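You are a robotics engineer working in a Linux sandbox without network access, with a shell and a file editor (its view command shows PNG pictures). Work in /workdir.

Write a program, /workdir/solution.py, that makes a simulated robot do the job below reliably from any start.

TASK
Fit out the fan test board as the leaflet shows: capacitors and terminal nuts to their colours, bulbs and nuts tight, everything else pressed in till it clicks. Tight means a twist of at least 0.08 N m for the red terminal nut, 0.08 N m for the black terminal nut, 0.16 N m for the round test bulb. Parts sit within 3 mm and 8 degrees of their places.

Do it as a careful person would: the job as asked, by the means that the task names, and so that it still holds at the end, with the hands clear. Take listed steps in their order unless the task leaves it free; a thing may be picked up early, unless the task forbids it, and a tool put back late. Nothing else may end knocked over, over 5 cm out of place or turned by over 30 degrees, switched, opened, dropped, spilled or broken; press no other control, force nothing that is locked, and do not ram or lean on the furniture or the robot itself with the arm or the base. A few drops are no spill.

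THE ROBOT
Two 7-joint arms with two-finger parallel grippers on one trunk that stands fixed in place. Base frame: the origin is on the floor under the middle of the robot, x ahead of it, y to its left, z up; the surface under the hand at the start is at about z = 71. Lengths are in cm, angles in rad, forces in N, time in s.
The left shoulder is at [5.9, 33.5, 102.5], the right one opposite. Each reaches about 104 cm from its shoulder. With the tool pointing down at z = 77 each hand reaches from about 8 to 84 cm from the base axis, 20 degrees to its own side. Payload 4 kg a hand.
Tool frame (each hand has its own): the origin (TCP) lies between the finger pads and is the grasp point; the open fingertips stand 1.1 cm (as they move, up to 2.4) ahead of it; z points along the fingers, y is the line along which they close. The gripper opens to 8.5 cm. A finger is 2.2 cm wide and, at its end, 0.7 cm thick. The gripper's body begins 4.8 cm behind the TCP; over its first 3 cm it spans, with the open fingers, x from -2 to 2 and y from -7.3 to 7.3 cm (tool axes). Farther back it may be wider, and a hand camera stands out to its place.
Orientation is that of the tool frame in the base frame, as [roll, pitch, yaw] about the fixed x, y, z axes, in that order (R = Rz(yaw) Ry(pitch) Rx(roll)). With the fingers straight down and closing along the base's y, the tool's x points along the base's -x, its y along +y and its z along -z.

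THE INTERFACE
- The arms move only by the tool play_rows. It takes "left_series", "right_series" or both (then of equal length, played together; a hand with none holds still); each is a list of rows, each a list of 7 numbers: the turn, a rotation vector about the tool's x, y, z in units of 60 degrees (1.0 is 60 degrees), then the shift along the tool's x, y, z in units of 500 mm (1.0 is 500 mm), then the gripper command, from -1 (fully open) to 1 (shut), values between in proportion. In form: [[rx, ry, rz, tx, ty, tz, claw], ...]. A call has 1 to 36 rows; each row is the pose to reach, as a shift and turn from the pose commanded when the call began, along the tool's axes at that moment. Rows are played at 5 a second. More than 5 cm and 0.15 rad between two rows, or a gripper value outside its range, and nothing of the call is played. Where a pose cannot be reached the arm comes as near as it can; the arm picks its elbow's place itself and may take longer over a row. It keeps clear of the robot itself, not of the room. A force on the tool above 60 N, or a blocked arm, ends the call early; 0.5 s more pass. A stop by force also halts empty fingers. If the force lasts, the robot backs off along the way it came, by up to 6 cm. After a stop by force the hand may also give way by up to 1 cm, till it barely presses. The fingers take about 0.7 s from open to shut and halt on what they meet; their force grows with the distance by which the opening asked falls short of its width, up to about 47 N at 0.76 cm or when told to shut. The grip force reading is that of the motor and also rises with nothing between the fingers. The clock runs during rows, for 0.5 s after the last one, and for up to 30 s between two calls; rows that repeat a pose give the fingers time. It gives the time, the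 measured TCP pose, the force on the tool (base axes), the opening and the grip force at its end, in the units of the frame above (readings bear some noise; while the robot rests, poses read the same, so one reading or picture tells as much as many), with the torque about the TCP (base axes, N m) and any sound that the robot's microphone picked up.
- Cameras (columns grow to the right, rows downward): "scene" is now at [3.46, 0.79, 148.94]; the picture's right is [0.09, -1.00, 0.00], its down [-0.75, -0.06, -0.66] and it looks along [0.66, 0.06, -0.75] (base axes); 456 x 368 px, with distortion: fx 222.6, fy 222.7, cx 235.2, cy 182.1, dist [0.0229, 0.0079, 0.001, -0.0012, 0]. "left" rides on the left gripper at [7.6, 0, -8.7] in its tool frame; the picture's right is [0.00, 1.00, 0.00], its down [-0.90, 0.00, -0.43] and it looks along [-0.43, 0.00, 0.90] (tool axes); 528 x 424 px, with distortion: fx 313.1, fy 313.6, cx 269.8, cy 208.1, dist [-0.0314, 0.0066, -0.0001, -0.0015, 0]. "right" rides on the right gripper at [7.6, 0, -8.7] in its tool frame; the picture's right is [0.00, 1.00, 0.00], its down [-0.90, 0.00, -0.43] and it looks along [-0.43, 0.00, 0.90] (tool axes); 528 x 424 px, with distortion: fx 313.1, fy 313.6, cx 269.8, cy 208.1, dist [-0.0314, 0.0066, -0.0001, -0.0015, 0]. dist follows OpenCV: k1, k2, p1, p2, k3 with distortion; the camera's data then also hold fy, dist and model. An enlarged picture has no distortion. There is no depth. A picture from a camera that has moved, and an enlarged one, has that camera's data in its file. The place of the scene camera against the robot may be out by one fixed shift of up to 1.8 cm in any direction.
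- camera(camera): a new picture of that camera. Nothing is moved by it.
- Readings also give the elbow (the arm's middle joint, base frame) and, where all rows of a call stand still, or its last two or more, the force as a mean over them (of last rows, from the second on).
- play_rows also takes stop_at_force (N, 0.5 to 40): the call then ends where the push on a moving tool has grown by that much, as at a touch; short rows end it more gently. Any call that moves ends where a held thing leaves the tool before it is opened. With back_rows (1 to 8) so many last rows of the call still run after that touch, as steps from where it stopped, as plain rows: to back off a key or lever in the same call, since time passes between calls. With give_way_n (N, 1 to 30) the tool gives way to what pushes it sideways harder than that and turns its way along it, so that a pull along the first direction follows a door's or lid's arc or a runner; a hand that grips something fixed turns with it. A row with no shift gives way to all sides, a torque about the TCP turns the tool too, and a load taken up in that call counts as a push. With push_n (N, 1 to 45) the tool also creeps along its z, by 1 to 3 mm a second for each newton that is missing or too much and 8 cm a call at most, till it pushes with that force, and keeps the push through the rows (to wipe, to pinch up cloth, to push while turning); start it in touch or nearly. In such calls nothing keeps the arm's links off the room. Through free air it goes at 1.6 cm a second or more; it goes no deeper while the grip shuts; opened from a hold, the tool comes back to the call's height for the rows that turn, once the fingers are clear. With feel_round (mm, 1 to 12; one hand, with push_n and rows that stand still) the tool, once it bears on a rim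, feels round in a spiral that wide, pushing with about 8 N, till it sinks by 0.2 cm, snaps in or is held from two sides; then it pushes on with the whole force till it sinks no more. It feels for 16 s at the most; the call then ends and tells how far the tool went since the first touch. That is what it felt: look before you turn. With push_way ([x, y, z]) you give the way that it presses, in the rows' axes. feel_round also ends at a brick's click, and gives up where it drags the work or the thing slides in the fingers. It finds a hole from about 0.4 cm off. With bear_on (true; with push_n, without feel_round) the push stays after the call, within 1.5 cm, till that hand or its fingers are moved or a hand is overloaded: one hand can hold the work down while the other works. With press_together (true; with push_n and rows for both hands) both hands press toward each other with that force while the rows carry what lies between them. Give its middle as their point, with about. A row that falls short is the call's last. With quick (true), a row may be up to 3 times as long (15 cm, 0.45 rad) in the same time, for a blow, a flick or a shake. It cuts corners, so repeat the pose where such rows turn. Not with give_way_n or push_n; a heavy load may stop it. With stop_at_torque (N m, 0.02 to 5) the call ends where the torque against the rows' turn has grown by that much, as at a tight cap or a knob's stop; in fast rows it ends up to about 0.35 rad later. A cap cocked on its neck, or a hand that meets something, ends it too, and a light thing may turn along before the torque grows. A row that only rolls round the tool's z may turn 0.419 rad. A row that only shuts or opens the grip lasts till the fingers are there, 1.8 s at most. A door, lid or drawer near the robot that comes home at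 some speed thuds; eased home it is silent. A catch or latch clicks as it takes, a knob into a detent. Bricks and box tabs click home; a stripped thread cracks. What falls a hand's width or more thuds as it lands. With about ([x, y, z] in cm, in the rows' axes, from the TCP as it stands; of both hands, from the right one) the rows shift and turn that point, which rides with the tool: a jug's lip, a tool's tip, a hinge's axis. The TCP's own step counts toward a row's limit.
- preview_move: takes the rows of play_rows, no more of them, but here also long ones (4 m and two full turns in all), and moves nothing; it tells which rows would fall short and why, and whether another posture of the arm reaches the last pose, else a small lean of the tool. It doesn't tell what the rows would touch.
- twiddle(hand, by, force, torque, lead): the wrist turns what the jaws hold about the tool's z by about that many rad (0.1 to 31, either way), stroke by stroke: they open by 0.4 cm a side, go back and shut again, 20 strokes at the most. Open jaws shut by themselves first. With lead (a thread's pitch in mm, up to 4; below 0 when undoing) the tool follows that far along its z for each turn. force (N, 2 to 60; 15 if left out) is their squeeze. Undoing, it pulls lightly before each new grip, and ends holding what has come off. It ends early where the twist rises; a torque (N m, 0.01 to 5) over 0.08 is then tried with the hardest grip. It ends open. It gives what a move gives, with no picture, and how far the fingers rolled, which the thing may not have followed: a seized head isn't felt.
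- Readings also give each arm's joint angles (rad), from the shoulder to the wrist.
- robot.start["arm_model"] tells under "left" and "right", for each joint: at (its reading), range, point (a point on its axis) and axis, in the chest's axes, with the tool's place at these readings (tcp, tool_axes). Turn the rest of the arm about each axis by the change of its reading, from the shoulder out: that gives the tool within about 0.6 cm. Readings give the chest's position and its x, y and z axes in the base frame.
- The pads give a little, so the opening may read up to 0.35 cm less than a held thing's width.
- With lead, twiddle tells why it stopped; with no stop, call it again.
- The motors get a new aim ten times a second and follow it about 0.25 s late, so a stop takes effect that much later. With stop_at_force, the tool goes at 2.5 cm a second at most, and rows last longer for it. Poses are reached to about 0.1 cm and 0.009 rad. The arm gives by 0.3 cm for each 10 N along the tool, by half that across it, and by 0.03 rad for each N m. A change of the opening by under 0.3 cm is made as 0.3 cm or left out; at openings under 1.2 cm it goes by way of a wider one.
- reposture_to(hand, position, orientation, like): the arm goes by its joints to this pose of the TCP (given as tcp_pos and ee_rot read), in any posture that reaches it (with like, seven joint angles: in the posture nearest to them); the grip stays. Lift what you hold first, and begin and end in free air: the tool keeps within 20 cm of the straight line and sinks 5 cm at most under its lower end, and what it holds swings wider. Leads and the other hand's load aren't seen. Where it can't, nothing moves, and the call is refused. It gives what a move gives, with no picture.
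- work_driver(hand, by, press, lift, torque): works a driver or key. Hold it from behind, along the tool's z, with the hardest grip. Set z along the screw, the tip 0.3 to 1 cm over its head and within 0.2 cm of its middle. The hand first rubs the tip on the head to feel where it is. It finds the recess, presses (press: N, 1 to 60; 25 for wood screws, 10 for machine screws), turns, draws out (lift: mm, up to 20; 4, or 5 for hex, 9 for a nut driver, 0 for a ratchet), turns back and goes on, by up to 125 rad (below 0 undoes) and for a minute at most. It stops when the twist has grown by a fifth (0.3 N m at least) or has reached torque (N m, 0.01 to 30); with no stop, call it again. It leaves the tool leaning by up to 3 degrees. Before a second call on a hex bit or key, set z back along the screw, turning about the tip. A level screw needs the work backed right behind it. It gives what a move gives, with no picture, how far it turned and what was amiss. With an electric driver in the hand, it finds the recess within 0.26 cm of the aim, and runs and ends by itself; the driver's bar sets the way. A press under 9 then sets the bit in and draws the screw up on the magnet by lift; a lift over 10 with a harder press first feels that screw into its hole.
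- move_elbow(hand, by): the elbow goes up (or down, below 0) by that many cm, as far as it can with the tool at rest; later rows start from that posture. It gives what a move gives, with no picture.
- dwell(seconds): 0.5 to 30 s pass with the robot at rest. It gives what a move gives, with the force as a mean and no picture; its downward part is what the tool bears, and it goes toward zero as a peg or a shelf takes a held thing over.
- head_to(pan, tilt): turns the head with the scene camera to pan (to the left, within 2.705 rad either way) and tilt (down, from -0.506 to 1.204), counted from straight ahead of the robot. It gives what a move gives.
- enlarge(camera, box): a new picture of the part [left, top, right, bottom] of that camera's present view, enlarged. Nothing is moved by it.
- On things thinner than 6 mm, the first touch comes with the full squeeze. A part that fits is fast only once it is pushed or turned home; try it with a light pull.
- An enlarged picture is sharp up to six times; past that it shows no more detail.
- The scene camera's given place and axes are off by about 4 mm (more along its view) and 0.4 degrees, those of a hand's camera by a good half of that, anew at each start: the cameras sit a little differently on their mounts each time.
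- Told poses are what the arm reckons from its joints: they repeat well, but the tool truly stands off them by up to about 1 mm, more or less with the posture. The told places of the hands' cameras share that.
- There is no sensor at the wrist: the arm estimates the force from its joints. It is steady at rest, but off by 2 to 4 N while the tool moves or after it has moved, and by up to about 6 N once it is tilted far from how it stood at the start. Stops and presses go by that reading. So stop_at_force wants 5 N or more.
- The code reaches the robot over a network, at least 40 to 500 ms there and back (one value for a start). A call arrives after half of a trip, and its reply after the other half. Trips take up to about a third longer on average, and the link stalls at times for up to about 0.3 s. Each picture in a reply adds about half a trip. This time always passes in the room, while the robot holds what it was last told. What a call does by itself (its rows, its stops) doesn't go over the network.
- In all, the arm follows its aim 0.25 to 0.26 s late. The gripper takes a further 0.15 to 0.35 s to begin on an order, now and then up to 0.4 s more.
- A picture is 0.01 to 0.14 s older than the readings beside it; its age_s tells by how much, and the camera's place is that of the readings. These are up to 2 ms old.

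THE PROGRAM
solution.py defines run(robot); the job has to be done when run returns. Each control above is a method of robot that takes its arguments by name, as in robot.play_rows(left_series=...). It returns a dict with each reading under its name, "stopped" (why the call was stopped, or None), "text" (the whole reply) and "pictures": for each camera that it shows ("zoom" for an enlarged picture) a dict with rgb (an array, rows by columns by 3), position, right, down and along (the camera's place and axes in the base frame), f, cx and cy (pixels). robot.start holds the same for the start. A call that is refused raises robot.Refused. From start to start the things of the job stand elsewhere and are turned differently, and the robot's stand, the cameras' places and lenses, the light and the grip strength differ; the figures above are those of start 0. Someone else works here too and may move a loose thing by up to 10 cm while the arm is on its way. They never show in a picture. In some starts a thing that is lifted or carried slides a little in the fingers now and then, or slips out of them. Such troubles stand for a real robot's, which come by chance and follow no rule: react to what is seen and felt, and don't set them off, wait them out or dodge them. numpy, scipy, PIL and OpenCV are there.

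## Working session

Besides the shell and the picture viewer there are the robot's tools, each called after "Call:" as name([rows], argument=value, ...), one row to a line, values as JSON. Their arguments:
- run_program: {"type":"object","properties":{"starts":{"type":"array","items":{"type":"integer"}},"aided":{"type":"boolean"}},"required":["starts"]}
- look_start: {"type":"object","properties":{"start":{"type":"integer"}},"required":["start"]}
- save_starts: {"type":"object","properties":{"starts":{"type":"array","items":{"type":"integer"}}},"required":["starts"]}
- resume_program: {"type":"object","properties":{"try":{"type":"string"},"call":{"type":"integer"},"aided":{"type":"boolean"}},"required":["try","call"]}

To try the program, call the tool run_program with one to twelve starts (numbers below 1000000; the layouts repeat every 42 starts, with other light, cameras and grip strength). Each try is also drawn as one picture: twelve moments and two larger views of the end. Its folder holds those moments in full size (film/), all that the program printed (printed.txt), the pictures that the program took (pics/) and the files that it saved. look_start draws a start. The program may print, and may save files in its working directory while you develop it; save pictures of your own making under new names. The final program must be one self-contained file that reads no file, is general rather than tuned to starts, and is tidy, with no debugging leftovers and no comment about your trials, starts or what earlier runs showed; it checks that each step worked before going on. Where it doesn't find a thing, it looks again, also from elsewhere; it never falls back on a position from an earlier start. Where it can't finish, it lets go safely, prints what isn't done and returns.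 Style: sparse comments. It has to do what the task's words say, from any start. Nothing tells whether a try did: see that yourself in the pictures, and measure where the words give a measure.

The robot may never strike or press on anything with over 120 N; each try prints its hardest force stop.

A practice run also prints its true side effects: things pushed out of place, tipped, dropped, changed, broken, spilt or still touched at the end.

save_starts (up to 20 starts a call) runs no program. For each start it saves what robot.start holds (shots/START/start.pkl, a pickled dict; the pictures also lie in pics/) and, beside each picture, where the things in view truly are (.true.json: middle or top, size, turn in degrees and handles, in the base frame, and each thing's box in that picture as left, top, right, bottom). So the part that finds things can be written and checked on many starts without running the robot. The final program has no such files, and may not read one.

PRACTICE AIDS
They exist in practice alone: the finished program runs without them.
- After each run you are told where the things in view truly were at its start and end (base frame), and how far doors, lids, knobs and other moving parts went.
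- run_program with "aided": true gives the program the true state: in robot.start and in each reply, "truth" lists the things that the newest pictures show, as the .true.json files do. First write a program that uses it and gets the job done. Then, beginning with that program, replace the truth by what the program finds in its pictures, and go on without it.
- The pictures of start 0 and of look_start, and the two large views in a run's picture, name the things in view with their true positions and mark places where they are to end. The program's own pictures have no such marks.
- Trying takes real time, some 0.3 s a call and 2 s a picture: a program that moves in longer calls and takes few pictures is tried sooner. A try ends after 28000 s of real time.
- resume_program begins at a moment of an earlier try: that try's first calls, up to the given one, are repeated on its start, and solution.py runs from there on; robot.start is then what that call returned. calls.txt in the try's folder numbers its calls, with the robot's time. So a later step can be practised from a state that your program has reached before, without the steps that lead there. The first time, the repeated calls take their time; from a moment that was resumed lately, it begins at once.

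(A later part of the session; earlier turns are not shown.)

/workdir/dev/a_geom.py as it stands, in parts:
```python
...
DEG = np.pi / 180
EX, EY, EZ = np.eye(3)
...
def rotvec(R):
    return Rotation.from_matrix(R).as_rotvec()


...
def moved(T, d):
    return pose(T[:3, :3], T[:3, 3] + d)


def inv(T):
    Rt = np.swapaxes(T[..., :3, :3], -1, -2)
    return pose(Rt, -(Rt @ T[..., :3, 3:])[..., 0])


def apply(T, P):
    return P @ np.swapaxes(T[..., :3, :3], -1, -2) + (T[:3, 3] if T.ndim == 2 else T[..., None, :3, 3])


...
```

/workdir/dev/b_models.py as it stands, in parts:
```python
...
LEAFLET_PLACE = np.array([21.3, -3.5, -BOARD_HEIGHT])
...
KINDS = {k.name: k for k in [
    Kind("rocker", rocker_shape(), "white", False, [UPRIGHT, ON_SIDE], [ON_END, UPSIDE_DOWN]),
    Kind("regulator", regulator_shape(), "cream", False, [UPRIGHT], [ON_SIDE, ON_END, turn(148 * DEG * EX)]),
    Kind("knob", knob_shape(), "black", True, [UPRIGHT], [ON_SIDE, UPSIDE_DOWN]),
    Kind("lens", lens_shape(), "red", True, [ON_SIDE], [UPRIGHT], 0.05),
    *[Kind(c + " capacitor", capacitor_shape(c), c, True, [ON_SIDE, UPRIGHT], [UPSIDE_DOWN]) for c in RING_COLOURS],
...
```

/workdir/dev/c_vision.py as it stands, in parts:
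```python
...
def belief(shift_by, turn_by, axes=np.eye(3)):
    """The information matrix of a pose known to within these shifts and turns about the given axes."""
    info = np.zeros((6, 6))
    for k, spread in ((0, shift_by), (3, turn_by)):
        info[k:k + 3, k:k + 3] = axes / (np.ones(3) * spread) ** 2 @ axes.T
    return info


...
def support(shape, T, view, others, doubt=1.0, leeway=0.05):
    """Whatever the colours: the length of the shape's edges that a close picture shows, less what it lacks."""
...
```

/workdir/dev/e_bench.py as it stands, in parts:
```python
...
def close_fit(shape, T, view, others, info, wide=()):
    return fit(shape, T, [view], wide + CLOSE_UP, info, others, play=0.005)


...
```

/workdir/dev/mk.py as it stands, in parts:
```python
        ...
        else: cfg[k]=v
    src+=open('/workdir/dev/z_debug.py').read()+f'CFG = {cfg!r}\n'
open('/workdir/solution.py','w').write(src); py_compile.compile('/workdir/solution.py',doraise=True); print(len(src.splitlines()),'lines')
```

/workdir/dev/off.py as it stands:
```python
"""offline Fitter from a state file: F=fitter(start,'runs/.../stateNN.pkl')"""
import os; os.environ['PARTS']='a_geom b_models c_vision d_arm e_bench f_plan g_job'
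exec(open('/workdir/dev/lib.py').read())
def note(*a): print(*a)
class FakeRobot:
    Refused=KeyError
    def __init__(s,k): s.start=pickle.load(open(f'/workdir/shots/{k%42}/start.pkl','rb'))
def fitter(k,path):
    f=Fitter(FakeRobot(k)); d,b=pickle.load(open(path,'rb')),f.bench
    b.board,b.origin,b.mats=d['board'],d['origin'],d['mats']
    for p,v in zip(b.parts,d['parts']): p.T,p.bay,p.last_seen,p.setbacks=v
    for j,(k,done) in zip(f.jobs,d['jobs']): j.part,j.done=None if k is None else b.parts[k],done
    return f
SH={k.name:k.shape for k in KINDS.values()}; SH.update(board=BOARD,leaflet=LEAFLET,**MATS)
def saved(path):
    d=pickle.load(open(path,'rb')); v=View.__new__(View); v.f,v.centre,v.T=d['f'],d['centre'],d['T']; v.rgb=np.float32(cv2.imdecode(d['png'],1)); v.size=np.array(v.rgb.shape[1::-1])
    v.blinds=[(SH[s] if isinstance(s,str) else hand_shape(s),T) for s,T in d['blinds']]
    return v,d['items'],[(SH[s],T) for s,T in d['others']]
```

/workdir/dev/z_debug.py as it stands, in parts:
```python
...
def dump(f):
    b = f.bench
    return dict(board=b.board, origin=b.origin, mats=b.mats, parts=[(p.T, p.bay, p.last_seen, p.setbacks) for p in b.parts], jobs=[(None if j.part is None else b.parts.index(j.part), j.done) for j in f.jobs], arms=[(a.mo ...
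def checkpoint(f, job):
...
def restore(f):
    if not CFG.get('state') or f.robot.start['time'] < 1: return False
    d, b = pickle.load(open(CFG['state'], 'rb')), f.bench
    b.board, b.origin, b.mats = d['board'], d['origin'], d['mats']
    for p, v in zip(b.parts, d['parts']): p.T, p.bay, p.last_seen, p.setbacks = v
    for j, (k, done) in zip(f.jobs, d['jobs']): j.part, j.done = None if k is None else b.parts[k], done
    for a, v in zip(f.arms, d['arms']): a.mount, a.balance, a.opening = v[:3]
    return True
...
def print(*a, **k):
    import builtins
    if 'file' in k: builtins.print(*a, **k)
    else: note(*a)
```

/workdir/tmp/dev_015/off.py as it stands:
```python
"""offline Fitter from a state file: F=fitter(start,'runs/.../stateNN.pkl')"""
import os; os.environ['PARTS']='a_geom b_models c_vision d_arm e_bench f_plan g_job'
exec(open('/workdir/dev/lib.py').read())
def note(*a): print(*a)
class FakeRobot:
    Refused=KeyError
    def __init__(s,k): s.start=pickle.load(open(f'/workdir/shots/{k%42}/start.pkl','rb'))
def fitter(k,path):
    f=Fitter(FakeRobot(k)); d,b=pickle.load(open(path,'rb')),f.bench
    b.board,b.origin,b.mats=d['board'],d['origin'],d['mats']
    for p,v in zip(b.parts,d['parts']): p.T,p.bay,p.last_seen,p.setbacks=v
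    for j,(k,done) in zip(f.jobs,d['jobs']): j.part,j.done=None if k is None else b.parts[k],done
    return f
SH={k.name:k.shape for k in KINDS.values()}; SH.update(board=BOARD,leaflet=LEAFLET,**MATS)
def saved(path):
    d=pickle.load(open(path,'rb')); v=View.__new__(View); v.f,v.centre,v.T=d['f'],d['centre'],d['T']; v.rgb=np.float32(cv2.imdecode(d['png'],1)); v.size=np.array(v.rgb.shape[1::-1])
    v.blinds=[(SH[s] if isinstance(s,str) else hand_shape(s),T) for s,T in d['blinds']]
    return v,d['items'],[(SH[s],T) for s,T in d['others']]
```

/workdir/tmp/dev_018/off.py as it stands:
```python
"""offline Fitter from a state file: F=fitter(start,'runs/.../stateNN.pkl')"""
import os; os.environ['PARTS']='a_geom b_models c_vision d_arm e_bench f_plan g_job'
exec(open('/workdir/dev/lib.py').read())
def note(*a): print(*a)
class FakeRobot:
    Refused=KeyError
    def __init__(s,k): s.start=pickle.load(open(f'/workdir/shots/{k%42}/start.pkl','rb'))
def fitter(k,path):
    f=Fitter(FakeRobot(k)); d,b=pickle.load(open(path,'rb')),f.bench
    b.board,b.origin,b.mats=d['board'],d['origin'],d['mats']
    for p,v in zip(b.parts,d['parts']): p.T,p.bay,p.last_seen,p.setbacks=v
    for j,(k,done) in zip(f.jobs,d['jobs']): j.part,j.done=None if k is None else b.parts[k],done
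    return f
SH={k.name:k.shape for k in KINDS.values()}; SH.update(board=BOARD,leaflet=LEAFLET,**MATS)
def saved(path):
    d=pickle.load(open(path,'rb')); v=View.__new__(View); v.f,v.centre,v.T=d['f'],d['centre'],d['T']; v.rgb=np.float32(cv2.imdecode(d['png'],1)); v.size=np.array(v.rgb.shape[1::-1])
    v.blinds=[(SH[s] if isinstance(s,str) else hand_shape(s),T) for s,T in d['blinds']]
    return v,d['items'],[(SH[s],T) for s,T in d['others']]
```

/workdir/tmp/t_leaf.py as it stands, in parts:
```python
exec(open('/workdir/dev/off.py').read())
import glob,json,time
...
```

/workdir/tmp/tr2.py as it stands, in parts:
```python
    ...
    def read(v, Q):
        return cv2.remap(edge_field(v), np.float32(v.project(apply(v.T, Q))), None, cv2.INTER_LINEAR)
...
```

```bash
cd /workdir && cat dev/d_arm.py; cat dev/lg.sh; cat tmp/pick.py
```

```text
# ---------------------------------------------------------------- arms

class Setback(Exception):
    """A step did not work; the part is to be tried afresh."""


class Missing(Setback):
    """A part is nowhere to be seen."""


def zyz(R):
    return (np.arctan2(R[..., 1, 2], R[..., 0, 2]), np.arccos(R[..., 2, 2].clip(-1, 1)),
            np.arctan2(R[..., 2, 1], -R[..., 2, 0]))


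class Linkage:
    """Closed-form kinematics of one arm, taken as ball, hinge and ball."""

    SWIVELS = np.radians([0, 12, 24, 36, 48, 60, 72])

    def __init__(self, model, chest):
        points, axes = np.array(model["point"]), np.array(model["axis"])
        self.shoulder = np.array([*points[0, :2], points[1, 2]]) + chest
        self.side = np.sign(self.shoulder[1])
        self.upper, self.fore = np.linalg.norm(points[3] - points[1]), np.linalg.norm(points[5] - points[3])
        self.hand = np.linalg.norm(model["tcp"] - points[5])
        self.limits = np.array(model["range"])[:, 1]
        R, self.signs = np.eye(3), []
        for k, (axis, q) in enumerate(zip(axes, model["at"])):
            self.signs.append(np.sign((R.T @ axis)[1 if k % 2 else 2]))
            R = turn(unit(axis) * q) @ R
        self.signs = np.array(self.signs)
        self.mount = R.T @ np.array(model["tool_axes"]).T

    def forward(self, q):
        """The tool's pose, the elbow and the wrist."""
        R, frames = np.eye(3), []
        for k in range(7):
            R = R @ about(EY if k % 2 else EZ, q[..., k] * self.signs[k])
            frames.append(R)
        elbow = self.shoulder + frames[2][..., 2] * self.upper
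        wrist = elbow + frames[4][..., 2] * self.fore
        return pose(R @ self.mount, wrist + R[..., 2] * self.hand), elbow, wrist

    def is_usual(self, q):
        """Whether the joints stand as solve would have them: the wrist not folded over, the shoulder not wound up."""
        return q[5] * self.signs[5] > -0.7 and q[1] * self.signs[1] > -0.3 and np.all(np.abs(q[[0, 2]]) < 2.9)

    def is_steady(self, T):
        """For each tool pose, whether the wrist keeps clear of where it would flip round."""
        q, strain = self.solve(T)
        return (strain < 0.85) & (q[:, 5] * self.signs[5] > 0.5)

    def solve(self, T):
        """For each tool pose, the easiest joint angles and their strain; 1 or more is out of reach."""
        T = np.asarray(T).reshape(-1, 1, 4, 4)
        line = T[..., :3, 3] - T[..., :3, 2] * self.hand - self.shoulder
        length = np.linalg.norm(line, axis=-1, keepdims=True)
        span, line = length.clip(20, self.upper + self.fore - 0.01), line / length
        up = unit(EZ - line * line[..., 2:])
        out = np.cos(self.SWIVELS)[:, None] * up + np.sin(self.SWIVELS)[:, None] * self.side * np.cross(up, line)
        cos = (self.upper ** 2 + span ** 2 - self.fore ** 2) / (2 * self.upper * span)
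        u = line * cos + out * np.sqrt(1 - cos ** 2)
        f, n = unit(line * span - u * self.upper), np.cross(out, line)
        U, F = (np.stack([np.cross(n, a), n, a], -1) for a in (u, f))
        q = np.stack([*zyz(U), np.arccos((u * f).sum(-1).clip(-1, 1)),
                      *zyz(np.swapaxes(F, -1, -2) @ T[..., :3, :3] @ self.mount.T)], -1) * self.signs
        room = self.limits - np.abs(q)
        strain = np.max([(length[..., 0] - self.upper - self.fore + 5.5) / 4 + 0 * room[..., 0],
                         (0.45 - room[..., 5]) / 0.35, (0.6 - np.abs(q[..., 5])) / 0.35, (0.4 - room[..., 3]) / 0.3,
                         (0.65 - room[..., 6]) / 0.45, (0.65 - room[..., 4]) / 0.4, (0.5 - room[..., 1]) / 0.4,
                         (0.35 - np.abs(q[..., 1])) / 0.25], 0).clip(0)
        best = (strain + 0.5 * (self.SWIVELS - 0.1) ** 2).argmin(1)
        rows = np.arange(len(q))
        return q[rows, best], strain[rows, best]


FINGERS_DOWN = np.diag([1.0, -1, -1])
ROW_SHIFT, ROW_TURN = 4.0, 0.13


def line_to(start, goal, step=ROW_SHIFT):
    length, turned = gap(start, goal)
    n = int(max(length / step, turned / ROW_TURN)) + 1
    return [between(start, goal, k / n) for k in range(1, n + 1)]


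class Arm:
    """An arm with its gripper and its camera. Part and grasp tell what it holds, and how; sight is the picture
    that the grasp was measured in, and doubt what has happened since."""

    def __init__(self, robot, side, readings):
        self.robot, self.side, self.readings = robot, side, readings
        self.link = Linkage(robot.start["arm_model"][side], np.array(robot.start["chest position"]))
        self.lens = robot.start["pictures"][side]
        self.mount, self.balance = inv(self.T) @ told_pose(self.lens), np.ones(3)
        self.rest = pose(FINGERS_DOWN, (36, 48 * self.link.side, 102))
        self.opening = 8.5
        self.part = self.grasp = self.planned = self.sight = self.doubt = None

    def reading(self, name):
        return np.array(self.readings[f"{self.side}_{name}"])

    @property
    def T(self):
        return pose(Rotation.from_euler("xyz", self.reading("ee_rot")).as_matrix(), self.reading("tcp_pos"))

    @property
    def width(self):
        return float(self.reading("gripper_width"))

    @property
    def roll_left(self):
        """How much farther the wrist can safely roll clockwise."""
        return self.link.limits[6] - 0.3 - self.reading("joint angles")[6] * self.link.signs[6]

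    @property
    def load(self):
        """The pose of the held part."""
        return self.T @ inv(self.grasp.G)

    @property
    def pinches(self):
        return self.width > max(0.5, self.opening + 0.15, self.grasp.width - 1.3)

    @property
    def blind(self):
        return hand_shape(round(self.width, 1)), self.T

    def call(self, control, **arguments):
        try:
            reply = getattr(self.robot, control)(**arguments)
        except self.robot.Refused as refusal:
            note('REFUSED', control, refusal)  #D
            raise Setback(f"{control} was refused: {refusal}") from None
        self.readings.update(reply)
        called(self, control, arguments, reply)  #D
        self.readings["clicked"] |= any(sound in str(reply.get("heard")) for sound in ("snap", "click"))
        if self.part and (not self.pinches or "left the tool" in str(reply["stopped"])):
            raise Setback(f"the {self.part.kind.name} slipped")
        return reply

    def play(self, poses, **options):
        """Takes the tool through the poses; gives why it did not get to the end, or None."""
        for k in range(0, len(poses), 36):
            steps = inv(self.T) @ np.array(poses[k:k + 36])
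            rows = np.c_[rotvec(steps[:, :3, :3]) / (60 * DEG), steps[:, :3, 3] / 50,
                         np.full(len(steps), 1 - min(self.opening, 8.5) / 4.25)]
            reply = self.call("play_rows", **{self.side + "_series": rows.tolist()}, **options)
            if reply["stopped"] or any("out of reach" in key for key in reply):
                return reply["stopped"] or "out of reach"
        return None

    def move(self, goal, step=ROW_SHIFT, **options):
        return self.play(line_to(self.T, goal, step), **options)

    def creep(self, goal, step=0.5, force=8):
        """Goes straight to the goal or till it touches something; tells whether it got there."""
        return not self.move(goal, step, stop_at_force=force) or gap(self.T, goal)[0] < 0.25

    def grip(self, opening):
        self.opening = opening
        self.play([self.T])

    def push(self, force, poses, **options):
        """Goes through the poses while pressing straight down."""
        return self.play(poses, push_n=force, push_way=(-self.T[2, :3]).tolist(), **options)

    def press(self, force):
        """Presses on the spot, giving way sideways so that nothing gets cocked."""
        self.push(force, [self.T] * 8, give_way_n=3)

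    def is_held_down(self):
        """Pulls lightly; tells whether what is in the fingers stayed where it is."""
        low = self.T
        self.move(moved(low, 0.5 * EZ), 0.15)
        note('  PULL rose', self.T[2, 3] - low[2, 3], self.reading('contact_force'))  #D
        if self.T[2, 3] - low[2, 3] > 0.22:
            return False
        self.move(moved(self.T, -0.4 * EZ), 0.2)
        return True

    def cloud(self):
        clouds = [hand_cloud(round(2 * w) / 2, 0.0) for w in (self.width, self.width if self.part else self.opening)]
        if self.part:
            clouds.append(apply(inv(self.grasp.G), self.part.shape.points))
        return np.float32(np.vstack(clouds))

    def path(self, goal, relief):
        """Poses along which the joints turn evenly, raised so as to pass over everything."""
        start, share = self.T, np.linspace(0, 1, 61)
        joints = self.reading("joint angles")
        swept = self.link.forward(joints + share[:, None] * (self.link.solve(goal)[0][0] - joints))[0]
        first, last = inv(swept[0]) @ start, inv(swept[-1]) @ goal
        P = np.array([T @ between(first, last, t) for T, t in zip(swept, share)])
        if self.part:  # away from the table's edges, in case the part slips
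            inland = P.copy()
            inland[:, :2, 3] = np.maximum(P[:, :2, 3], np.minimum(P[[0, -1], :2, 3].min(0), relief.inland))
            P = inland if self.link.solve(inland)[1].max() <= max(0.85, self.link.solve(P)[1].max()) else P
        run = np.cumsum([0] + [np.dot(gap(A, B), (1, 12)) for A, B in zip(P, P[1:])])
        least = P[:, 2, 3] + relief.lift(P, self.cloud())
        P[:, 2, 3] = np.maximum(P[:, 2, 3], ((least - 1e3 * (least < P[:, 2, 3] + 1e-3))
                                             - 0.7 * (np.abs(run - run[:, None]) - 1).clip(0)).max(1))
        rows = np.cumsum([0] + [max(np.divide(gap(A, B), (ROW_SHIFT, ROW_TURN))) + 1e-6 for A, B in zip(P, P[1:])])
        marks = np.interp(np.linspace(0, rows[-1], int(rows[-1]) + 2), rows, np.arange(len(P)) * (1 - 1e-9))
        poses = [between(P[int(m)], P[int(m) + 1], m % 1) for m in marks]
        if gap(start, P[0])[0] > 0.3:
            poses = line_to(start, P[0], 3) + poses
        return poses + line_to(P[-1], goal, 2)

    def travel(self, goal, relief):
        """Goes to the goal through free air; tells whether it got there."""
        for attempt in range(3):
            if attempt == 2 or not self.link.is_usual(self.reading("joint angles")):
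                self.unwind(goal, relief)
            why = self.play(self.path(goal, relief))
            if why and why != "out of reach":
                raise Setback(f"the {self.side} arm was stopped on its way: {why}")
            if np.all(np.less(gap(self.T, goal), (0.6, 0.04))):
                return True
        return False

    def unwind(self, goal, relief):
        """Changes, well above the bench, to the posture that suits the goal."""
        def aloft(T):
            return moved(T, EZ * relief.lift(T, self.cloud(), 9))

        self.move(aloft(self.T))
        self.move(aloft(moved(self.T, (self.rest - self.T)[:3, 3] * 0.5)))
        goal = aloft(goal)
        with contextlib.suppress(self.robot.Refused):
            self.readings.update(self.robot.reposture_to(
                hand=self.side, position=goal[:3, 3].tolist(), like=self.link.solve(goal)[0][0].tolist(),
                orientation=Rotation.from_matrix(goal[:3, :3]).as_euler("xyz").tolist()))
        note('UNWIND', self.side, gap(self.T, goal), self.reading('joint angles'), self.link.solve(goal))  #D

    def rise(self, relief):
        """Goes straight up till the hand and its load are above whatever is near."""
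        lift = relief.lift(self.T, self.cloud(), 0.5)
        if lift > 0.2:
            self.move(moved(self.T, EZ * lift), 1.5)

    def park(self, relief):
        if gap(self.T, self.rest)[0] > 3:
            self.travel(self.rest, relief)

    def viewpoint(self, eye, target, relief, roll=0):
        """A tool pose with the camera at or near eye and the target well clear of the fingers in its picture."""
        eyes = eye + np.outer(np.arange(0, 25, 4), unit((self.link.shoulder - eye) * (1, 1, 0)))
        R = np.array([swing(EZ, target - e) for e in eyes])[:, None] @ yaws(10) @ swing([0, -0.25, 1], EZ)
        tools = (pose(R, eyes[:, None]) @ inv(self.mount)).reshape(-1, 4, 4)
        strain = self.link.solve(tools)[1]
        turned = np.arccos((tools[:, :3, 0] @ about(EZ, roll * DEG)[:, 0]).clip(-1, 1))
        cost = 2 * strain + 10 * (strain > 0.85) + turned + 0.5 * np.repeat(np.arange(len(eyes)), 36)
        handy = np.argsort(cost)[:40]
        lift = relief.lift(tools[handy], self.cloud())
        k = (cost[handy] + 0.5 * lift).argmin()
        return moved(tools[handy[k]], EZ * lift[k])

    def view(self, centre=None, radius=0.0, blinds=()):
        """A picture from the hand: all of it, or an enlarged one of what lies within radius of centre."""
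        if centre is None:
            picture = self.call("camera", camera=self.side)["pictures"][self.side]
        else:
            x, y, depth = apply(inv(self.T @ self.mount), centre)
            scale, size = self.lens["f"] / max(depth, 1), np.array(self.lens["rgb"].shape[1::-1])
            half = size * np.clip(radius * scale / size[1], 1 / 12, 1 / 2)
            middle = np.clip((x * scale + self.lens["cx"], y * scale + self.lens["cy"]), half, size - half)
            box = [int(v) for v in (*(middle - half), *(middle + half))]
            picture = self.call("enlarge", camera=self.side, box=box)["pictures"]["zoom"]
        return View(picture, self.T @ self.mount, self.balance, [self.blind, *blinds])
#!/bin/bash
# lg.sh folder [from] [to]
grep -v "found\|calib\| board 0\.[3-6]\| aim \|Not done\|{'stops so far': [0-9]*}$\|play_rows  {'heard': 'snap', 'stops\|STROKE" /workdir/runs/$1/log.txt | awk -v a=${2:-0} -v b=${3:-99999} '$1>=a && $1<=b' | awk '!($2=="in" && $4>0.2 && $NF!="SLID")' | sed 's/array(//g; s/  */ /g' | cut -c1-${W:-125}
import sys,glob,cv2,numpy as np
run,cols=sys.argv[1],int(sys.argv[2]); ims=[]
for t in sys.argv[3:]:
    for f in sorted(glob.glob(f'/workdir/runs/{run}/dbg/{t}*.jpg')):
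        im=cv2.resize(cv2.imread(f),(480,385)); cv2.putText(im,f.split('/')[-1][:-4],(3,14),0,0.5,(0,255,255)); ims.append(im)
while len(ims)%cols: ims.append(0*ims[0])
cv2.imwrite('/workdir/tmp/a.png',np.vstack([np.hstack(ims[k:k+cols]) for k in range(0,len(ims),cols)]))
```

```bash
cd /workdir && cat dev/b_models.py; W=170 dev/lg.sh 029_start136 1020 1200
```

```text
# ---------------------------------------------------------------- the things of the job

ROW = 7.2
BAYS = -0.4 - 4.3 * np.arange(4)
FUSE_BAYS = 4.6 + 4.2 * np.arange(3)
TERMINALS = {"red": -9.2, "black": -13.5}
SOCKETS = (5.5, 12.2)
RING_COLOURS = ("white", "yellow", "blue", "green")
TABLE_HEIGHT, BOARD_HEIGHT, MAT_HEIGHT = 71.0, 4.5, 0.8


def board_shape():
    """Origin in the middle of the plate's top, x away from the robot."""
    s = Shape(0.3).block((22, 32, BOARD_HEIGHT), (0, 0, -BOARD_HEIGHT / 2), "any", edges=False)
    s.window((22, 32), (0, 0, 0), "plate", 0.6, 2.0).window((4.02, 4.42), (0, 11.2, 0), "brown", 0.1, 1.2)
    s.disc(0.6, 0.01, "any", (0, 5)).disc(0.9, 0.01, "any", (0, 5))
    for y, colour in zip(BAYS, RING_COLOURS):
        s.window((4.02, 2.22), (0, y, 0), "brown", 0.1, 1.1)
        s.lathe([(1.5, 0), (1.5, 1.4)], colour, (ROW, y), bare=(0, 2)).disc(1.22, 1.4, "any", (ROW, y))
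    for y, x in itertools.product(BAYS[:2], (-0.95, 0.95)):
        s.disc(0.19, 0.01, "any", (x - ROW, y)).disc(0.41, 0.01, "brass", (x - ROW, y))
    for colour, y in TERMINALS.items():
        s.lathe([(1.1, 0), (1.1, 0.5)], colour, (-ROW, y)).lathe([(0.3, 0.5), (0.3, 1.8)], "brass", (-ROW, y))
    for y in FUSE_BAYS:
        s.block((5.2, 2.4, 1.4), (-ROW, y, 0.7), "any", edges=False)
        s.window((5.2, 2.4), (-ROW, y, 1.4), "white", 0.4, 1.2)
    for y in SOCKETS:
        s.lathe([(2.7, 0), (2.7, 0.4)], "white", (ROW, y))
        s.lathe([(1.9, 0.4), (1.9, 2.95)], "white", (ROW, y), bare=(2,)).disc(1.47, 2.95, "any", (ROW, y))
    return s.finish()


def rocker_shape():
    s = Shape().block((4.0, 2.2, 2.6), (0, 0, 1.3), "white", 0.06)
    for k in (-1, 1):
        s.block((1.9, 1.6, 0.6), (0.6 * k, 0, 2.68), "white", R=turn(-0.13 * k * EY))
    return s.finish()


def regulator_shape():
    s = Shape().block((4.0, 4.4, 2.6), (0, 0, 1.3), "cream", 0.06)
    return s.lathe([(0.3, 2.6), (0.3, 3.8)], "steel").finish()


def knob_shape():
    s = Shape(0.18).lathe([(1.3, 0), (1.22, 1.68), (0.98, 1.8)], "black", bare=(3,))
    return s.disc(0.79, 1.8, "white", weight=3).finish()


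def lens_shape():
    s = Shape(0.14).lathe([(0.5, 0), (0.6, 0.1), (0.6, 0.97)], "black")
    return s.lathe([(0.85, 0.97), (0.85, 1.9), (0.62, 2.45), (0.1, 2.6)], "red").finish()


def capacitor_shape(colour):
    s = Shape().lathe([(1.2, 0), (1.2, 4.44), (1.07, 4.6)], colour, bare=(0, 3))
    return s.disc(0.98, 4.6, "dark", weight=8).disc(0.98, 0, colour, up=-1, weight=8, rim=False).finish()


def fuse_shape():
    s = Shape(0.2).block((4.6, 2.0, 1.4), (0, 0, 0.7), "white", 0.3).block((3.3, 1.2, 1.3), (0, 0, 1.75), "white", 0.3)
    for x in (-1.4, 1.4):
        s.block((0.8, 0.12, 1.3), (x, 0, -0.45), "brass")
    return s.finish()


def link_shape():
    s = Shape(0.18).block((3.2, 1.4, 2.3), (0, 0, 1.05), "black", 0.25)
    for x in (-0.95, 0.95):
        s.lathe([(0.08, -1.3), (0.19, -1.1), (0.19, 0.1)], "brass", (x, 0))
    return s.finish()


def nut_shape(colour):
    s = Shape(0.18).lathe([(1.24, 0), (1.24, 1.6)], colour)
    return s.disc(0.41, 1.6, "any").disc(0.41, 0, "any", up=-1).finish()


def bulb_shape():
    s = Shape(0.22).lathe([(0.45, 0), (1.3, 0.68), (1.3, 2.56)], "steel").lathe([(1.28, 2.56), (1.63, 3.9)], "white")
    return s.ball(2.25, 5.35, "white").finish()


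MAT_SIZE = (27.0, 25.5)
MAT_PLACES = {side: np.array([-6.3, y, MAT_HEIGHT - BOARD_HEIGHT]) for side, y in (("left", 30.5), ("right", -30.5))}
LEAFLET_PLACE = np.array([21.3, -3.5, -BOARD_HEIGHT])
HOLDERS = {"lens": [(-7.5, -7.5)], "fuse": [(0.5, -8), (0.5, 0), (0.5, 8)], "link": [(-8, 3.5), (-8, 9.5)],
           "bulb": [(9.5, -5), (9.5, 5)]}


def mat_shape(side):
    """Origin in the middle of the top; the holders stand on it."""
    s = Shape(0.4).block((*MAT_SIZE, MAT_HEIGHT), (0, 0, -MAT_HEIGHT / 2), "any", edges=False)
    s.window(MAT_SIZE, (0, 0, 0), "mat", 0.3, 2.5)
    if side == "right":
        return s.block((2.6, 2.6, 1.05), (*HOLDERS["lens"][0], 0.525), "brown", 0.1).finish()
    for (x, y), (dx, length) in itertools.product(HOLDERS["fuse"], ((-2.12, 0.4), (0, 1.6), (2.12, 0.4))):
        s.block((length, 1.6, 1.3), (x + dx, y, 0.65), "brown", 0.08)
    for at in HOLDERS["link"]:
        s.block((3.4, 1.6, 1.3), (*at, 0.65), "brown", 0.1)
    for at in HOLDERS["bulb"]:
        s.lathe([(1.97, 0), (1.97, 2.0)], "brown", at, bare=(0, 2))
    return s.finish()


def leaflet_shape():
    """The sheet on its stand; origin on the table, in the middle of its foot."""
    s, up = Shape(0.6), 31 * about(EY, 29 * DEG) @ EZ
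    corners, front = np.array([21.5 * EY, -21.5 * EY, up - 21.5 * EY, up + 21.5 * EY]), unit(np.cross(up, EY))
    s._hull(np.vstack([corners, corners[:2] + 22 * EX]))
    for a, b in zip(corners, np.roll(corners, -1, 0)):
        s.line(a, b, front, front, "white", flat=True)
        s._skin(a + (b - a) * spaced(20, 1)[:, None] + 0.6 * unit(np.cross(front, b - a)), front, "white")
    return s.finish()


def fingertip(opening):
    """How far the fingertips stand ahead of the TCP."""
    return 1.08 + 0.95 * (np.sqrt(5.715 ** 2 - (opening / 2 - 0.49) ** 2) - 4.3)


def hand_boxes(opening):
    """The gripper as boxes (size, centre, axes) in the tool frame, the fingers first."""
    def bar(a, b, width, thickness):
        a, b = np.array([0, *a]), np.array([0, *b])
        length = np.linalg.norm(b - a) + 0.6 * thickness
        return (width, thickness, length), (a + b) / 2, frame(b - a, np.cross(b - a, EX))

    h, t, crank, level = opening / 2, fingertip(opening), (8.5 - opening) / 8.5 * 0.8 - 0.12, np.eye(3)
    boxes = []
    for s in (-1, 1):
        heel, knee = (s * (h + 2.57), t - 5.1), (s * (3.06 + 3.17 * np.cos(crank)), 3.17 * np.sin(crank) - 8.36)
        boxes += [((2.2, 0.75, 3.75), (0, s * (h + 0.375), t - 1.875), level),
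                  ((1.4, 0.6, 3.95), (0, s * (h + 1.0), t - 2.325), level),
                  bar((s * (h + 0.9), t - 4.2), heel, 2.7, 1.5),
                  bar((s * (h + 0.8), t - 4.5), (s * 1.32, -7.76), 3.9, 1.2),
                  bar(heel, knee, 2.7, 1.4), bar(knee, (s * 3.06, -8.36), 2.0, 1.4)]
    boxes += [((4.0, 7.5, 4), (0, 0, -8.6), level), ((7.2, 7.2, 5), (0, 0, -11.4), level),
              ((8.4, 8.4, 16), (0, 0, -22), level), ((2.6, 2.6, 2.6), (8.2, 0, -9.9), turn(-0.445 * EY)),
              ((4.6, 1.2, 1.0), (5.4, 0, -11.6), turn(-0.5 * EY)), ((4.4, 9.2, 2.6), (6, 0, -15.4), level),
              ((2.2, 3.6, 3.8), (-4.9, 0, -10), level)]
    return [tuple(np.array(v, float) for v in box) for box in boxes]


@functools.lru_cache(None)
def hand_shape(opening):
    s = Shape()
    for size, centre, R in hand_boxes(opening)[:13]:
        s.block(size, centre, "any", R=R, edges=False)
    return s.finish()


UPRIGHT, ON_SIDE, ON_END, UPSIDE_DOWN = np.eye(3), turn(90 * DEG * EX), turn(90 * DEG * EY), turn(180 * DEG * EX)


class Kind:
    """A sort of part, with the ways it may lie: the usual ones and those after a fall."""

    def __init__(self, name, shape, colour, is_round, usual, fallen, in_holder=None):
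        self.name, self.shape, self.colour, self.round = name, shape, COLOURS.index(colour), is_round
        self.family = name.split()[-1]
        self.usual, self.rests, self.in_holder = usual, usual + fallen, in_holder
        self.twins = pose(yaws(15 if is_round else 180))
        inside = np.stack(np.meshgrid(*[np.arange(a + 0.1, b, 0.25) for a, b in zip(shape.low, shape.high)]), -1)
        self.core = inside[shape.distance(inside) < -0.2]

    def differ(self, A, B):
        """The shift and the turn between two poses, leaving out what makes no difference to the part."""
        turned = angle(A[:3, 2], B[:3, 2]) if self.round else min(gap(A @ S, B)[1] for S in self.twins)
        return np.linalg.norm(apply(A, self.shape.middle) - apply(B, self.shape.middle)), turned


KINDS = {k.name: k for k in [
    Kind("rocker", rocker_shape(), "white", False, [UPRIGHT, ON_SIDE], [ON_END, UPSIDE_DOWN]),
    Kind("regulator", regulator_shape(), "cream", False, [UPRIGHT], [ON_SIDE, ON_END, turn(148 * DEG * EX)]),
    Kind("knob", knob_shape(), "black", True, [UPRIGHT], [ON_SIDE, UPSIDE_DOWN]),
    Kind("lens", lens_shape(), "red", True, [ON_SIDE], [UPRIGHT], 0.05),
    *[Kind(c + " capacitor", capacitor_shape(c), c, True, [ON_SIDE, UPRIGHT], [UPSIDE_DOWN]) for c in RING_COLOURS],
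    Kind("fuse", fuse_shape(), "white", False, [ON_SIDE], [ON_END, UPSIDE_DOWN, turn(48 * DEG * EX)], 1.3),
    Kind("link", link_shape(), "black", False, [ON_SIDE], [ON_END, UPSIDE_DOWN], 1.3),
    *[Kind(c + " nut", nut_shape(c), c, True, [UPRIGHT], [ON_SIDE]) for c in ("red", "black")],
    Kind("bulb", bulb_shape(), "white", True, [turn(79 * DEG * EX)], [], 0.1)]}
BOARD, LEAFLET, MATS = board_shape(), leaflet_shape(), {side: mat_shape(side) for side in ("right", "left")}
 1023.2 FELT -0.46 [-0.04 -0.02]
 1025.7 PUSHED fuse [-0.03 0.02 0.03] 0.2 True [-5.4 4.9 25.4]
 1030.7 ===== 12 fuse at (-7.2, 8.8) on the board cpu 80 real 1424
 1030.7 > pick left 1.4 w 4.6 ([64.9, 27.3, 75.4]), 'tilt', 2) 0.5
 1035.6 sees 0.49 [0.03 0.03]
 1043.7 > insert left 0.7 w 4.6 ([63.3, -2.2, 79.3]), 'tilt', 0) 0.5
 1051.7 in hand 0.38 None slid [0.39 0.52] [ 9.8 10.3] [ 0.17 0. -0.07] [ 0. -5.3 -0. ] SLID
 1051.7 board 0.72 [0.02 0.07 0.02] -0.1
 1056.4 TOUCH fuse -0.14 of 1.1 [ 0.07 -0.1 ]
 1066.2 FELT -0.17 [ 0.09 -0.13]
 1069.0 board 0.7 [ 0. -0.02 -0. ] -0.1
 1074.1 TOUCH fuse -0.11 of 1.1 [ 0.05 -0.07]
 1091.3 ! left play_rows {'the left tool went since the first touch': [-0.12, -0.02, -0.18]}
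 1093.6 FELT -0.28 [-0.05 -0.07]
 1095.8 in hand 0.3 failed failed [0.88 0.88] [ 9.1 4.4 12.9] [-0.81 0. 0.47] [ -0. -15.5 0.1] SLID
 1095.8 > insert left 1.3 w 4.6 ([63.3, -2. , 79.8]), 'tilt', 21) 0.5
 1106.1 TOUCH fuse -0.44 of 1.1 [ 0. -0.]
 1108.3 PUSHED fuse [ 0.02 -0.01 0.65] 0.92 False [-3.3 4.3 24.7]
 1121.2 thumb touches -0.85 expected 0.71
 1122.7 SETBACK the fuse is not in its place
 1139.4 mat left 0.62 0 [0. 0.]
 1139.4 inspect [63.12 -2.17 71. ] missing ['fuse']
 1139.4 ways [(inf, 'fuse'), (5.0, 'fuse')]
 1139.4 > shift left 0.5 w 4.6 ([59.5, 28.9, 74.3]), 'tilt', 10) 0.5
 1151.2 sees 0.47 [0.11 0.02]
 1159.5 > set down left 0.2 w 4.6 ([52.6, -0.1, 73.5]), 'tilt', 0) 0.5
 1170.3 ways [(inf, 'fuse'), (4.9, 'fuse')]
 1170.3 > shift left 0.4 w 4.6 ([52.6, -0. , 73.4]), 'tilt', 0) 0.5
 1176.8 sees 0.58 [0.09 0.01]
 1184.8 > set down left 0.2 w 4.6 ([52.6, -0. , 73.5]), 'tilt', 0) 0.5
 1196.9 ways [(inf, 'fuse'), (4.9, 'fuse')]
 1196.9 > shift left 0.4 w 4.6 ([52.6, 0. , 73.4]), 'tilt', 0) 0.5
 1198.7 sees 0.4 [0.03 0.02]
```

```bash
cd /workdir && python3 tmp/pick.py 029_start136 3 1037 1038 1039 104 1051.7_149 1069.0_151 1095.8 1101 1110 && ls runs/029_start136/dbg | awk -F_ '$1>1030 && $1<1145' | grep jpg; cat tmp/slides.py
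```

```text
1035.6_145_pick.jpg
1041.8_146_hand.jpg
1049.8_147_hand.jpg
1049.8_148_board.jpg
1051.7_149_hand.jpg
1051.7_150_board.jpg
1069.0_151_hand.jpg
1069.0_152_board.jpg
1095.8_153_hand.jpg
1098.4_154_hand.jpg
1098.4_155_board.jpg
1101.0_156_hand.jpg
1101.0_157_board.jpg
1110.5_158_hand.jpg
1115.7_159_board.jpg
1139.4_160_inspect.jpg
1139.4_161_inspect.jpg
1139.4_162_inspect.jpg
1139.4_163_inspect.jpg
import glob,re
for f in sorted(glob.glob('/workdir/runs/02[2369]_*/log.txt')):
    job='';w='';tilt=''
    L=open(f).read().splitlines()
    for i,l in enumerate(L):
        if '=====' in l: job=' '.join(l.split()[3:5])
        m=re.search(r'> (pick|insert|shift|set down|hand over) \w+ \S+ w (\S+)',l)
        if m: w=m.group(2); act=m.group(1); t=re.search(r"'tilt', (\d+)",l); tilt=t.group(1) if t else '-'
        if 'in hand' in l and ' None slid' in l and 'bulb' not in job:
            br=re.findall(r'\[([^\]]*)\]',l)
            d=[float(x) for x in br[2].split()]; r=[float(x) for x in br[3].split()]
            if max(abs(d[0]),abs(d[2]))>0.09 or abs(r[1])>2:
                nxt=next((x for x in L[i:] if 'TOUCH' in x or 'SETBACK' in x),'')
                print(f.split('/')[-2],l.split()[0],job[:12].ljust(12),w,act[:4],tilt,'gate',br[0],'rank',br[1],'dx %.2f dz %.2f rot %.1f'%(d[0],d[2],r[1]),'|',' '.join(nxt.split()[1:6]))
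```

View /workdir/tmp/a.png

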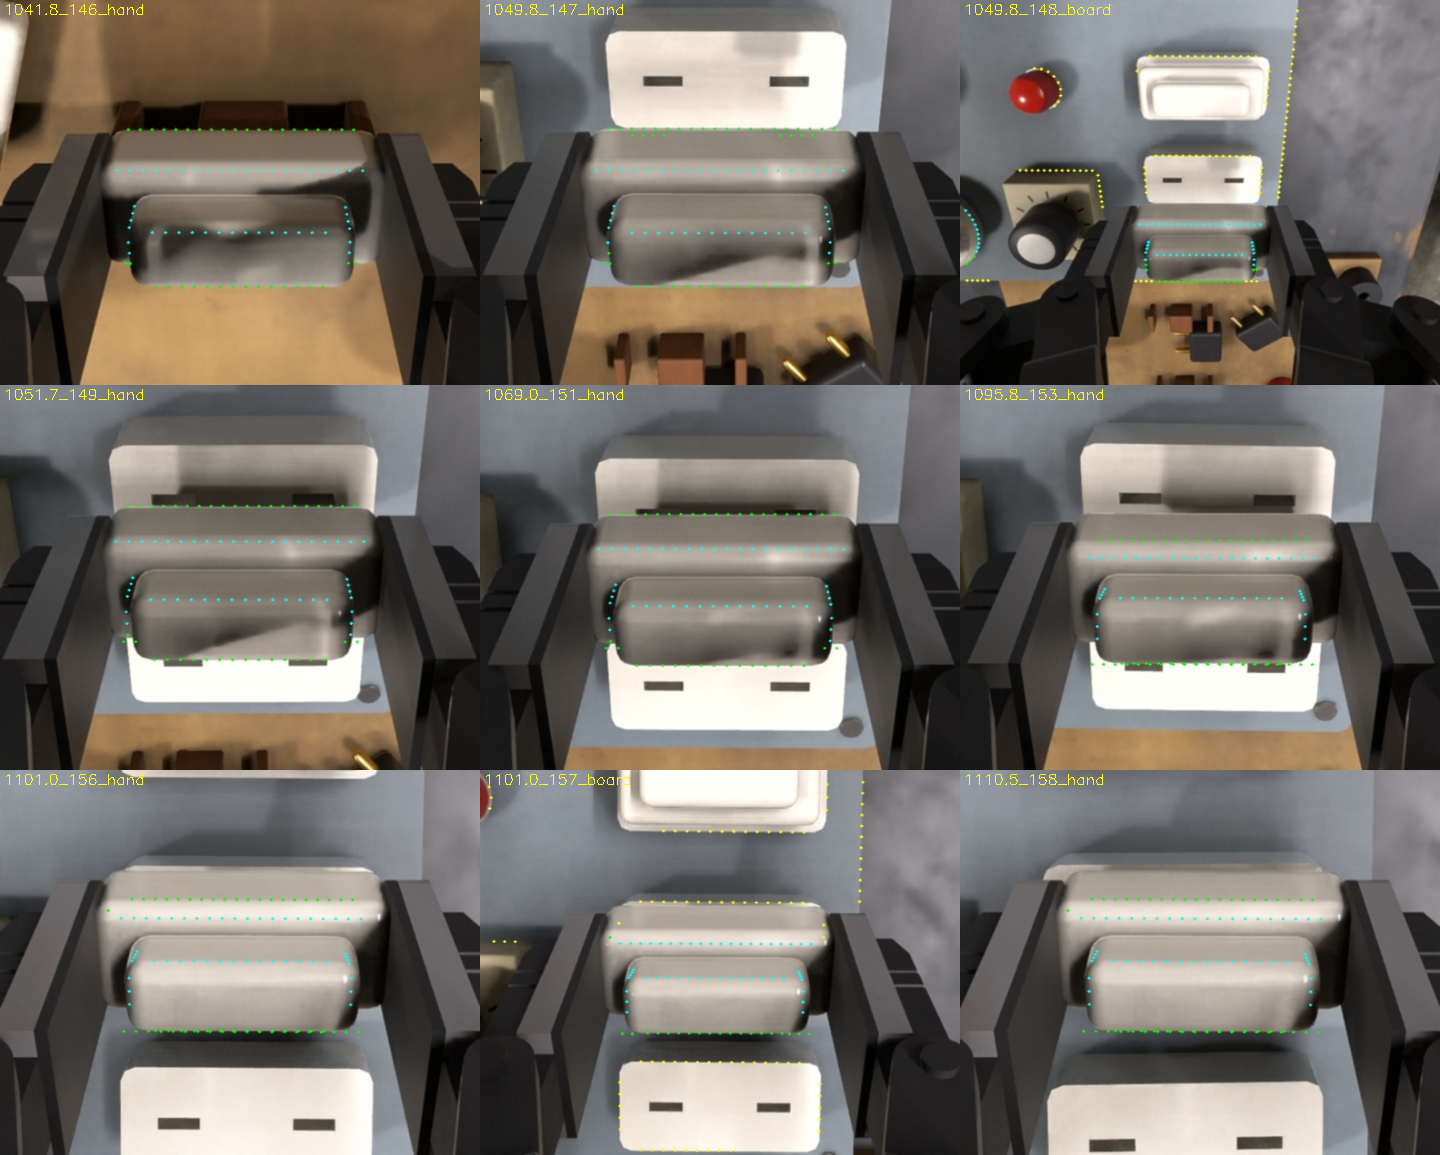

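```bash
cd /workdir && python3 tmp/slides.py | cut -c1-190
```

```text
023_start22 1138.2 link at      1.4 hand - gate 0.35 0.56 rank -0.1  8.  dx -0.02 dz 0.32 rot 5.0 | TOUCH link 0.23 of 1.05
023_start27 677.8 white capaci 2.4 inse 0 gate 0.38 0.52 rank 16.7 20.5 dx -0.03 dz 0.26 rot -0.1 | TOUCH white capacitor -0.51 of
023_start27 1039.4 fuse at      2.0 inse 0 gate 0.37 0.45 rank 5.9 6.9 dx -0.01 dz 0.18 rot -0.7 | TOUCH fuse -0.54 of 1.1
023_start30 355.6 rocker at    2.2 hand - gate 0.07 0.42 rank -15.   14.1 dx 0.38 dz 0.45 rot 4.2 | TOUCH rocker -0.01 of 1.1
023_start30 541.1 lens at      1.7 hand - gate 0.05 0.35 rank 2.1 3.6 dx 0.24 dz 0.06 rot 2.0 | TOUCH lens -0.85 of 1.0
023_start30 606.0 white capaci 2.4 hand - gate 0.01 0.09 rank -8.9 -6.1 dx 0.03 dz -0.86 rot -11.6 | SETBACK the left hand missed
023_start30 638.5 white capaci 2.4 hand - gate 0.19 0.19 rank -7.6 -3.7 dx -0.18 dz -0.78 rot 1.0 | SETBACK the left hand missed
023_start30 1122.8 fuse at      2.0 hand - gate 0.55 0.75 rank  9.6 16.1 dx 0.01 dz 0.22 rot -2.4 | TOUCH fuse 0.19 of 1.1
026_start26 925.5 green capaci 2.4 hand - gate 0.17 0.17 rank 2.6 8.7 dx -0.29 dz 0.25 rot -1.4 | TOUCH green capacitor -0.61 of
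026_start68 135.2 rocker at    2.2 hand - gate 0.04 0.2  rank -2.3  3.1 dx -0.39 dz 1.20 rot -24.1 | TOUCH rocker -0.15 of 1.1
026_start68 894.9 yellow capac 2.4 hand - gate 0.37 0.46 rank -0.7  8.2 dx -0.13 dz 0.35 rot 1.9 | TOUCH yellow capacitor -0.32 of
026_start68 1063.4 green capaci 2.4 hand - gate 0.16 0.16 rank 6.3 8.1 dx -0.06 dz 0.11 rot 0.9 | TOUCH green capacitor -0.8 of
026_start70 197.8 rocker at    2.2 inse 1 gate 0.38 0.52 rank 13.3 16.8 dx -0.04 dz 0.32 rot 1.6 | TOUCH rocker -0.06 of 1.1
026_start70 962.8 fuse at      2.0 hand - gate 0.28 0.51 rank 15.9 17.3 dx 0.19 dz 0.08 rot 2.5 | TOUCH fuse -0.5 of 1.1
026_start70 1795.6 black nut    2.44 inse 0 gate 0.25 0.37 rank  9.8 10.5 dx 0.06 dz -0.16 rot 0.1 | TOUCH black nut -0.6 of
026_start70 2728.0 link at      3.5 set  15 gate -0.06  0.06 rank -3.  10.7 dx 0.18 dz 0.47 rot 0.3 | TOUCH link -0.83 of 1.05
029_start128 790.7 green capaci 2.4 hand - gate 0.17 0.17 rank 2.4 7.9 dx -0.18 dz 0.16 rot -0.9 | TOUCH green capacitor -0.37 of
029_start136 134.2 rocker at    2.2 hand - gate 0.27 0.4  rank -7.3 13.5 dx 0.08 dz 0.42 rot 3.0 | TOUCH rocker -0.28 of 1.1
029_start136 721.6 yellow capac 2.4 inse 45 gate 0.64 0.71 rank 15.  26.3 dx 0.15 dz 0.22 rot 6.8 | TOUCH yellow capacitor -0.04 of
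029_start136 1051.7 fuse at      4.6 inse 0 gate 0.39 0.52 rank  9.8 10.3 dx 0.17 dz -0.07 rot -5.3 | TOUCH fuse -0.14 of 1.1
029_start136 2060.1 fuse at      2.0 hand - gate 0.18 0.37 rank 15.6 11.6 dx 0.08 dz 0.19 rot 0.5 | TOUCH fuse 0.2 of 1.1
029_start136 2345.5 fuse at      1.2 hand - gate 0.2  0.43 rank -3.9 17.  dx 0.12 dz 0.23 rot -0.0 | TOUCH fuse 0.1 of 1.1
029_start140 504.0 knob at      2.54 inse 0 gate 0.12 0.42 rank 19.3 20.2 dx -0.02 dz -0.33 rot 0.0 | TOUCH knob -0.99 of 1.1
029_start140 1185.4 fuse at      2.0 hand - gate 0.42 0.54 rank  9.  11.7 dx -0.07 dz 0.21 rot -2.3 | TOUCH fuse -0.38 of 1.1
029_start140 1330.9 link at      3.2 inse 0 gate 0.21 0.43 rank 7.6 8.3 dx 0.06 dz 0.24 rot 0.6 | TOUCH link -0.89 of 1.05
029_start142 332.5 rocker at    2.2 hand - gate 0.3  0.47 rank 13.2 15.3 dx -0.01 dz 0.26 rot 1.2 | TOUCH rocker -0.68 of 1.1
029_start142 1338.4 link at      1.4 hand - gate 0.11 0.43 rank -2.2  7.6 dx 0.39 dz 0.12 rot -1.1 | TOUCH link -1.03 of 1.05
029_start148 1261.9 fuse at      4.6 hand - gate 0.35 0.41 rank 0.7 3.6 dx 0.15 dz 0.16 rot -0.0 | TOUCH fuse 0.35 of 1.1
029_start148 1329.7 fuse at      2.0 inse 4 gate 0.28 0.39 rank -0.3  6.4 dx 0.16 dz 0.43 rot 0.2 | TOUCH fuse 0.35 of 1.1
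029_start148 1332.2 fuse at      2.0 inse 4 gate 0.4  0.56 rank -1.6  2.7 dx 0.11 dz 0.27 rot 2.3 | TOUCH fuse 0.35 of 1.1
029_start148 1457.0 link at      1.4 inse 0 gate 0.38 0.54 rank 0.2 2.7 dx -0.05 dz 0.48 rot 3.4 | TOUCH link 0.18 of 1.05
```

```bash
cd /workdir && python3 - <<'E'
import re
s=open('dev/z_debug.py').read()
s=s.replace("return dict(board=b.board, origin=b.origin, mats=b.mats,","return dict(board=b.board, origin=b.origin, leaflet=b.leaflet, mats=b.mats,")
s=s.replace("    b.board, b.origin, b.mats = d['board'], d['origin'], d['mats']\n","    b.board, b.origin, b.mats = d['board'], d['origin'], d['mats']\n    b.leaflet = d.get('leaflet', moved(b.origin, LEAFLET_PLACE))\n")
open('dev/z_debug.py','w').write(s)
s=open('dev/off.py').read()
s=s.replace("    b.board,b.origin,b.mats=d['board'],d['origin'],d['mats']\n","    b.board,b.origin,b.mats=d['board'],d['origin'],d['mats']; b.leaflet=d.get('leaflet',moved(b.origin,LEAFLET_PLACE-EX))\n")
open('dev/off.py','w').write(s)
E
cat > tmp/sag.py <<'E'
exec(open('/workdir/dev/off.py').read())
import glob
D='/workdir/runs/029_start136/dbg/'
v0,i0,o0=saved(D+'1049.8_147_hand.pkl'); v1,i1,o1=saved(D+'1051.7_149_hand.pkl')
kind=KINDS['fuse']; sh=kind.shape
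E0=v1.T@inv(v0.T)@i0[0][1]; tool=v1.blinds[0][1]; axes=tool[:3,:3]
print('before',support(sh,i0[0][1],v0,o0),'logged',support(sh,i1[0][1],v1,o1))
tight = belief((0.1, 0.06, 0.15), (0.015, 0.025, 0.015), axes)
for d in (0,0.1,0.2,0.3,0.4,0.5,0.7):
    T=moved(E0,-d*EZ); U=close_fit(sh,T,v1,o1,tight)
    print(d,round(support(sh,T,v1,o1),1),round(support(sh,U,v1,o1),1),((apply(U,sh.middle)-apply(E0,sh.middle))@axes).round(2),(rotvec(U[:3,:3]@E0[:3,:3].T)@axes/DEG).round(1))
E
python3 tmp/sag.py; grep -h TOUCH runs/02[2369]_*/log.txt | awk '{k=$3; v=$4; if ($4=="capacitor"||$4=="nut"){k=$4; v=$5}; a[k]=a[k]" "v} END{for(k in a) print k, a[k]}' | python3 -c "
import sys,numpy as np
for l in sys.stdin:
    w=l.split(); v=np.array(w[1:],float); print(w[0],len(v),np.percentile(v,[0,5,25,50,75,90,95,100]).round(2))"
```

```text
before 9.570154170608149 logged 12.178040058855549
0 -4.6 9.0 [ 0.05 -0.    0.13] [-0.  -0.4  0. ]
0.1 0.9 10.0 [ 0.02 -0.    0.19] [-0.  -0.4  0. ]
0.2 10.1 11.1 [-0.    0.    0.23] [-0.  -0.3  0. ]
0.3 3.2 11.1 [-0.03  0.    0.26] [ 0.  -0.1  0. ]
0.4 1.9 11.2 [-0.05  0.    0.3 ] [ 0.   0.1 -0. ]
0.5 -1.0 10.8 [-0.07  0.    0.34] [ 0.   0.3 -0. ]
0.7 -4.4 -0.2 [-0.05  0.    0.63] [ 0.   0.2 -0. ]
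rocker 176 [-0.69 -0.66 -0.48 -0.41 -0.35 -0.03 -0.01  0.19]
nut 86 [-0.68 -0.61 -0.57 -0.54 -0.52 -0.49 -0.45  0.17]
capacitor 175 [-0.9  -0.79 -0.69 -0.44 -0.34 -0.17 -0.03  0.11]
bulb 91 [-1.31 -1.26 -1.23 -1.2  -1.17 -1.14  0.28  0.31]
link 86 [-1.11 -1.04 -0.99 -0.94 -0.88  0.01  0.15  0.39]
regulator 43 [-0.72 -0.69 -0.49 -0.44 -0.4  -0.19 -0.08 -0.05]
lens 42 [-0.92 -0.86 -0.84 -0.76 -0.71 -0.68 -0.62  0.16]
knob 43 [-1.04 -0.99 -0.95 -0.9  -0.22 -0.1  -0.06 -0.04]
fuse 160 [-1.16 -0.57 -0.47 -0.16  0.13  0.23  0.38  0.47]
```

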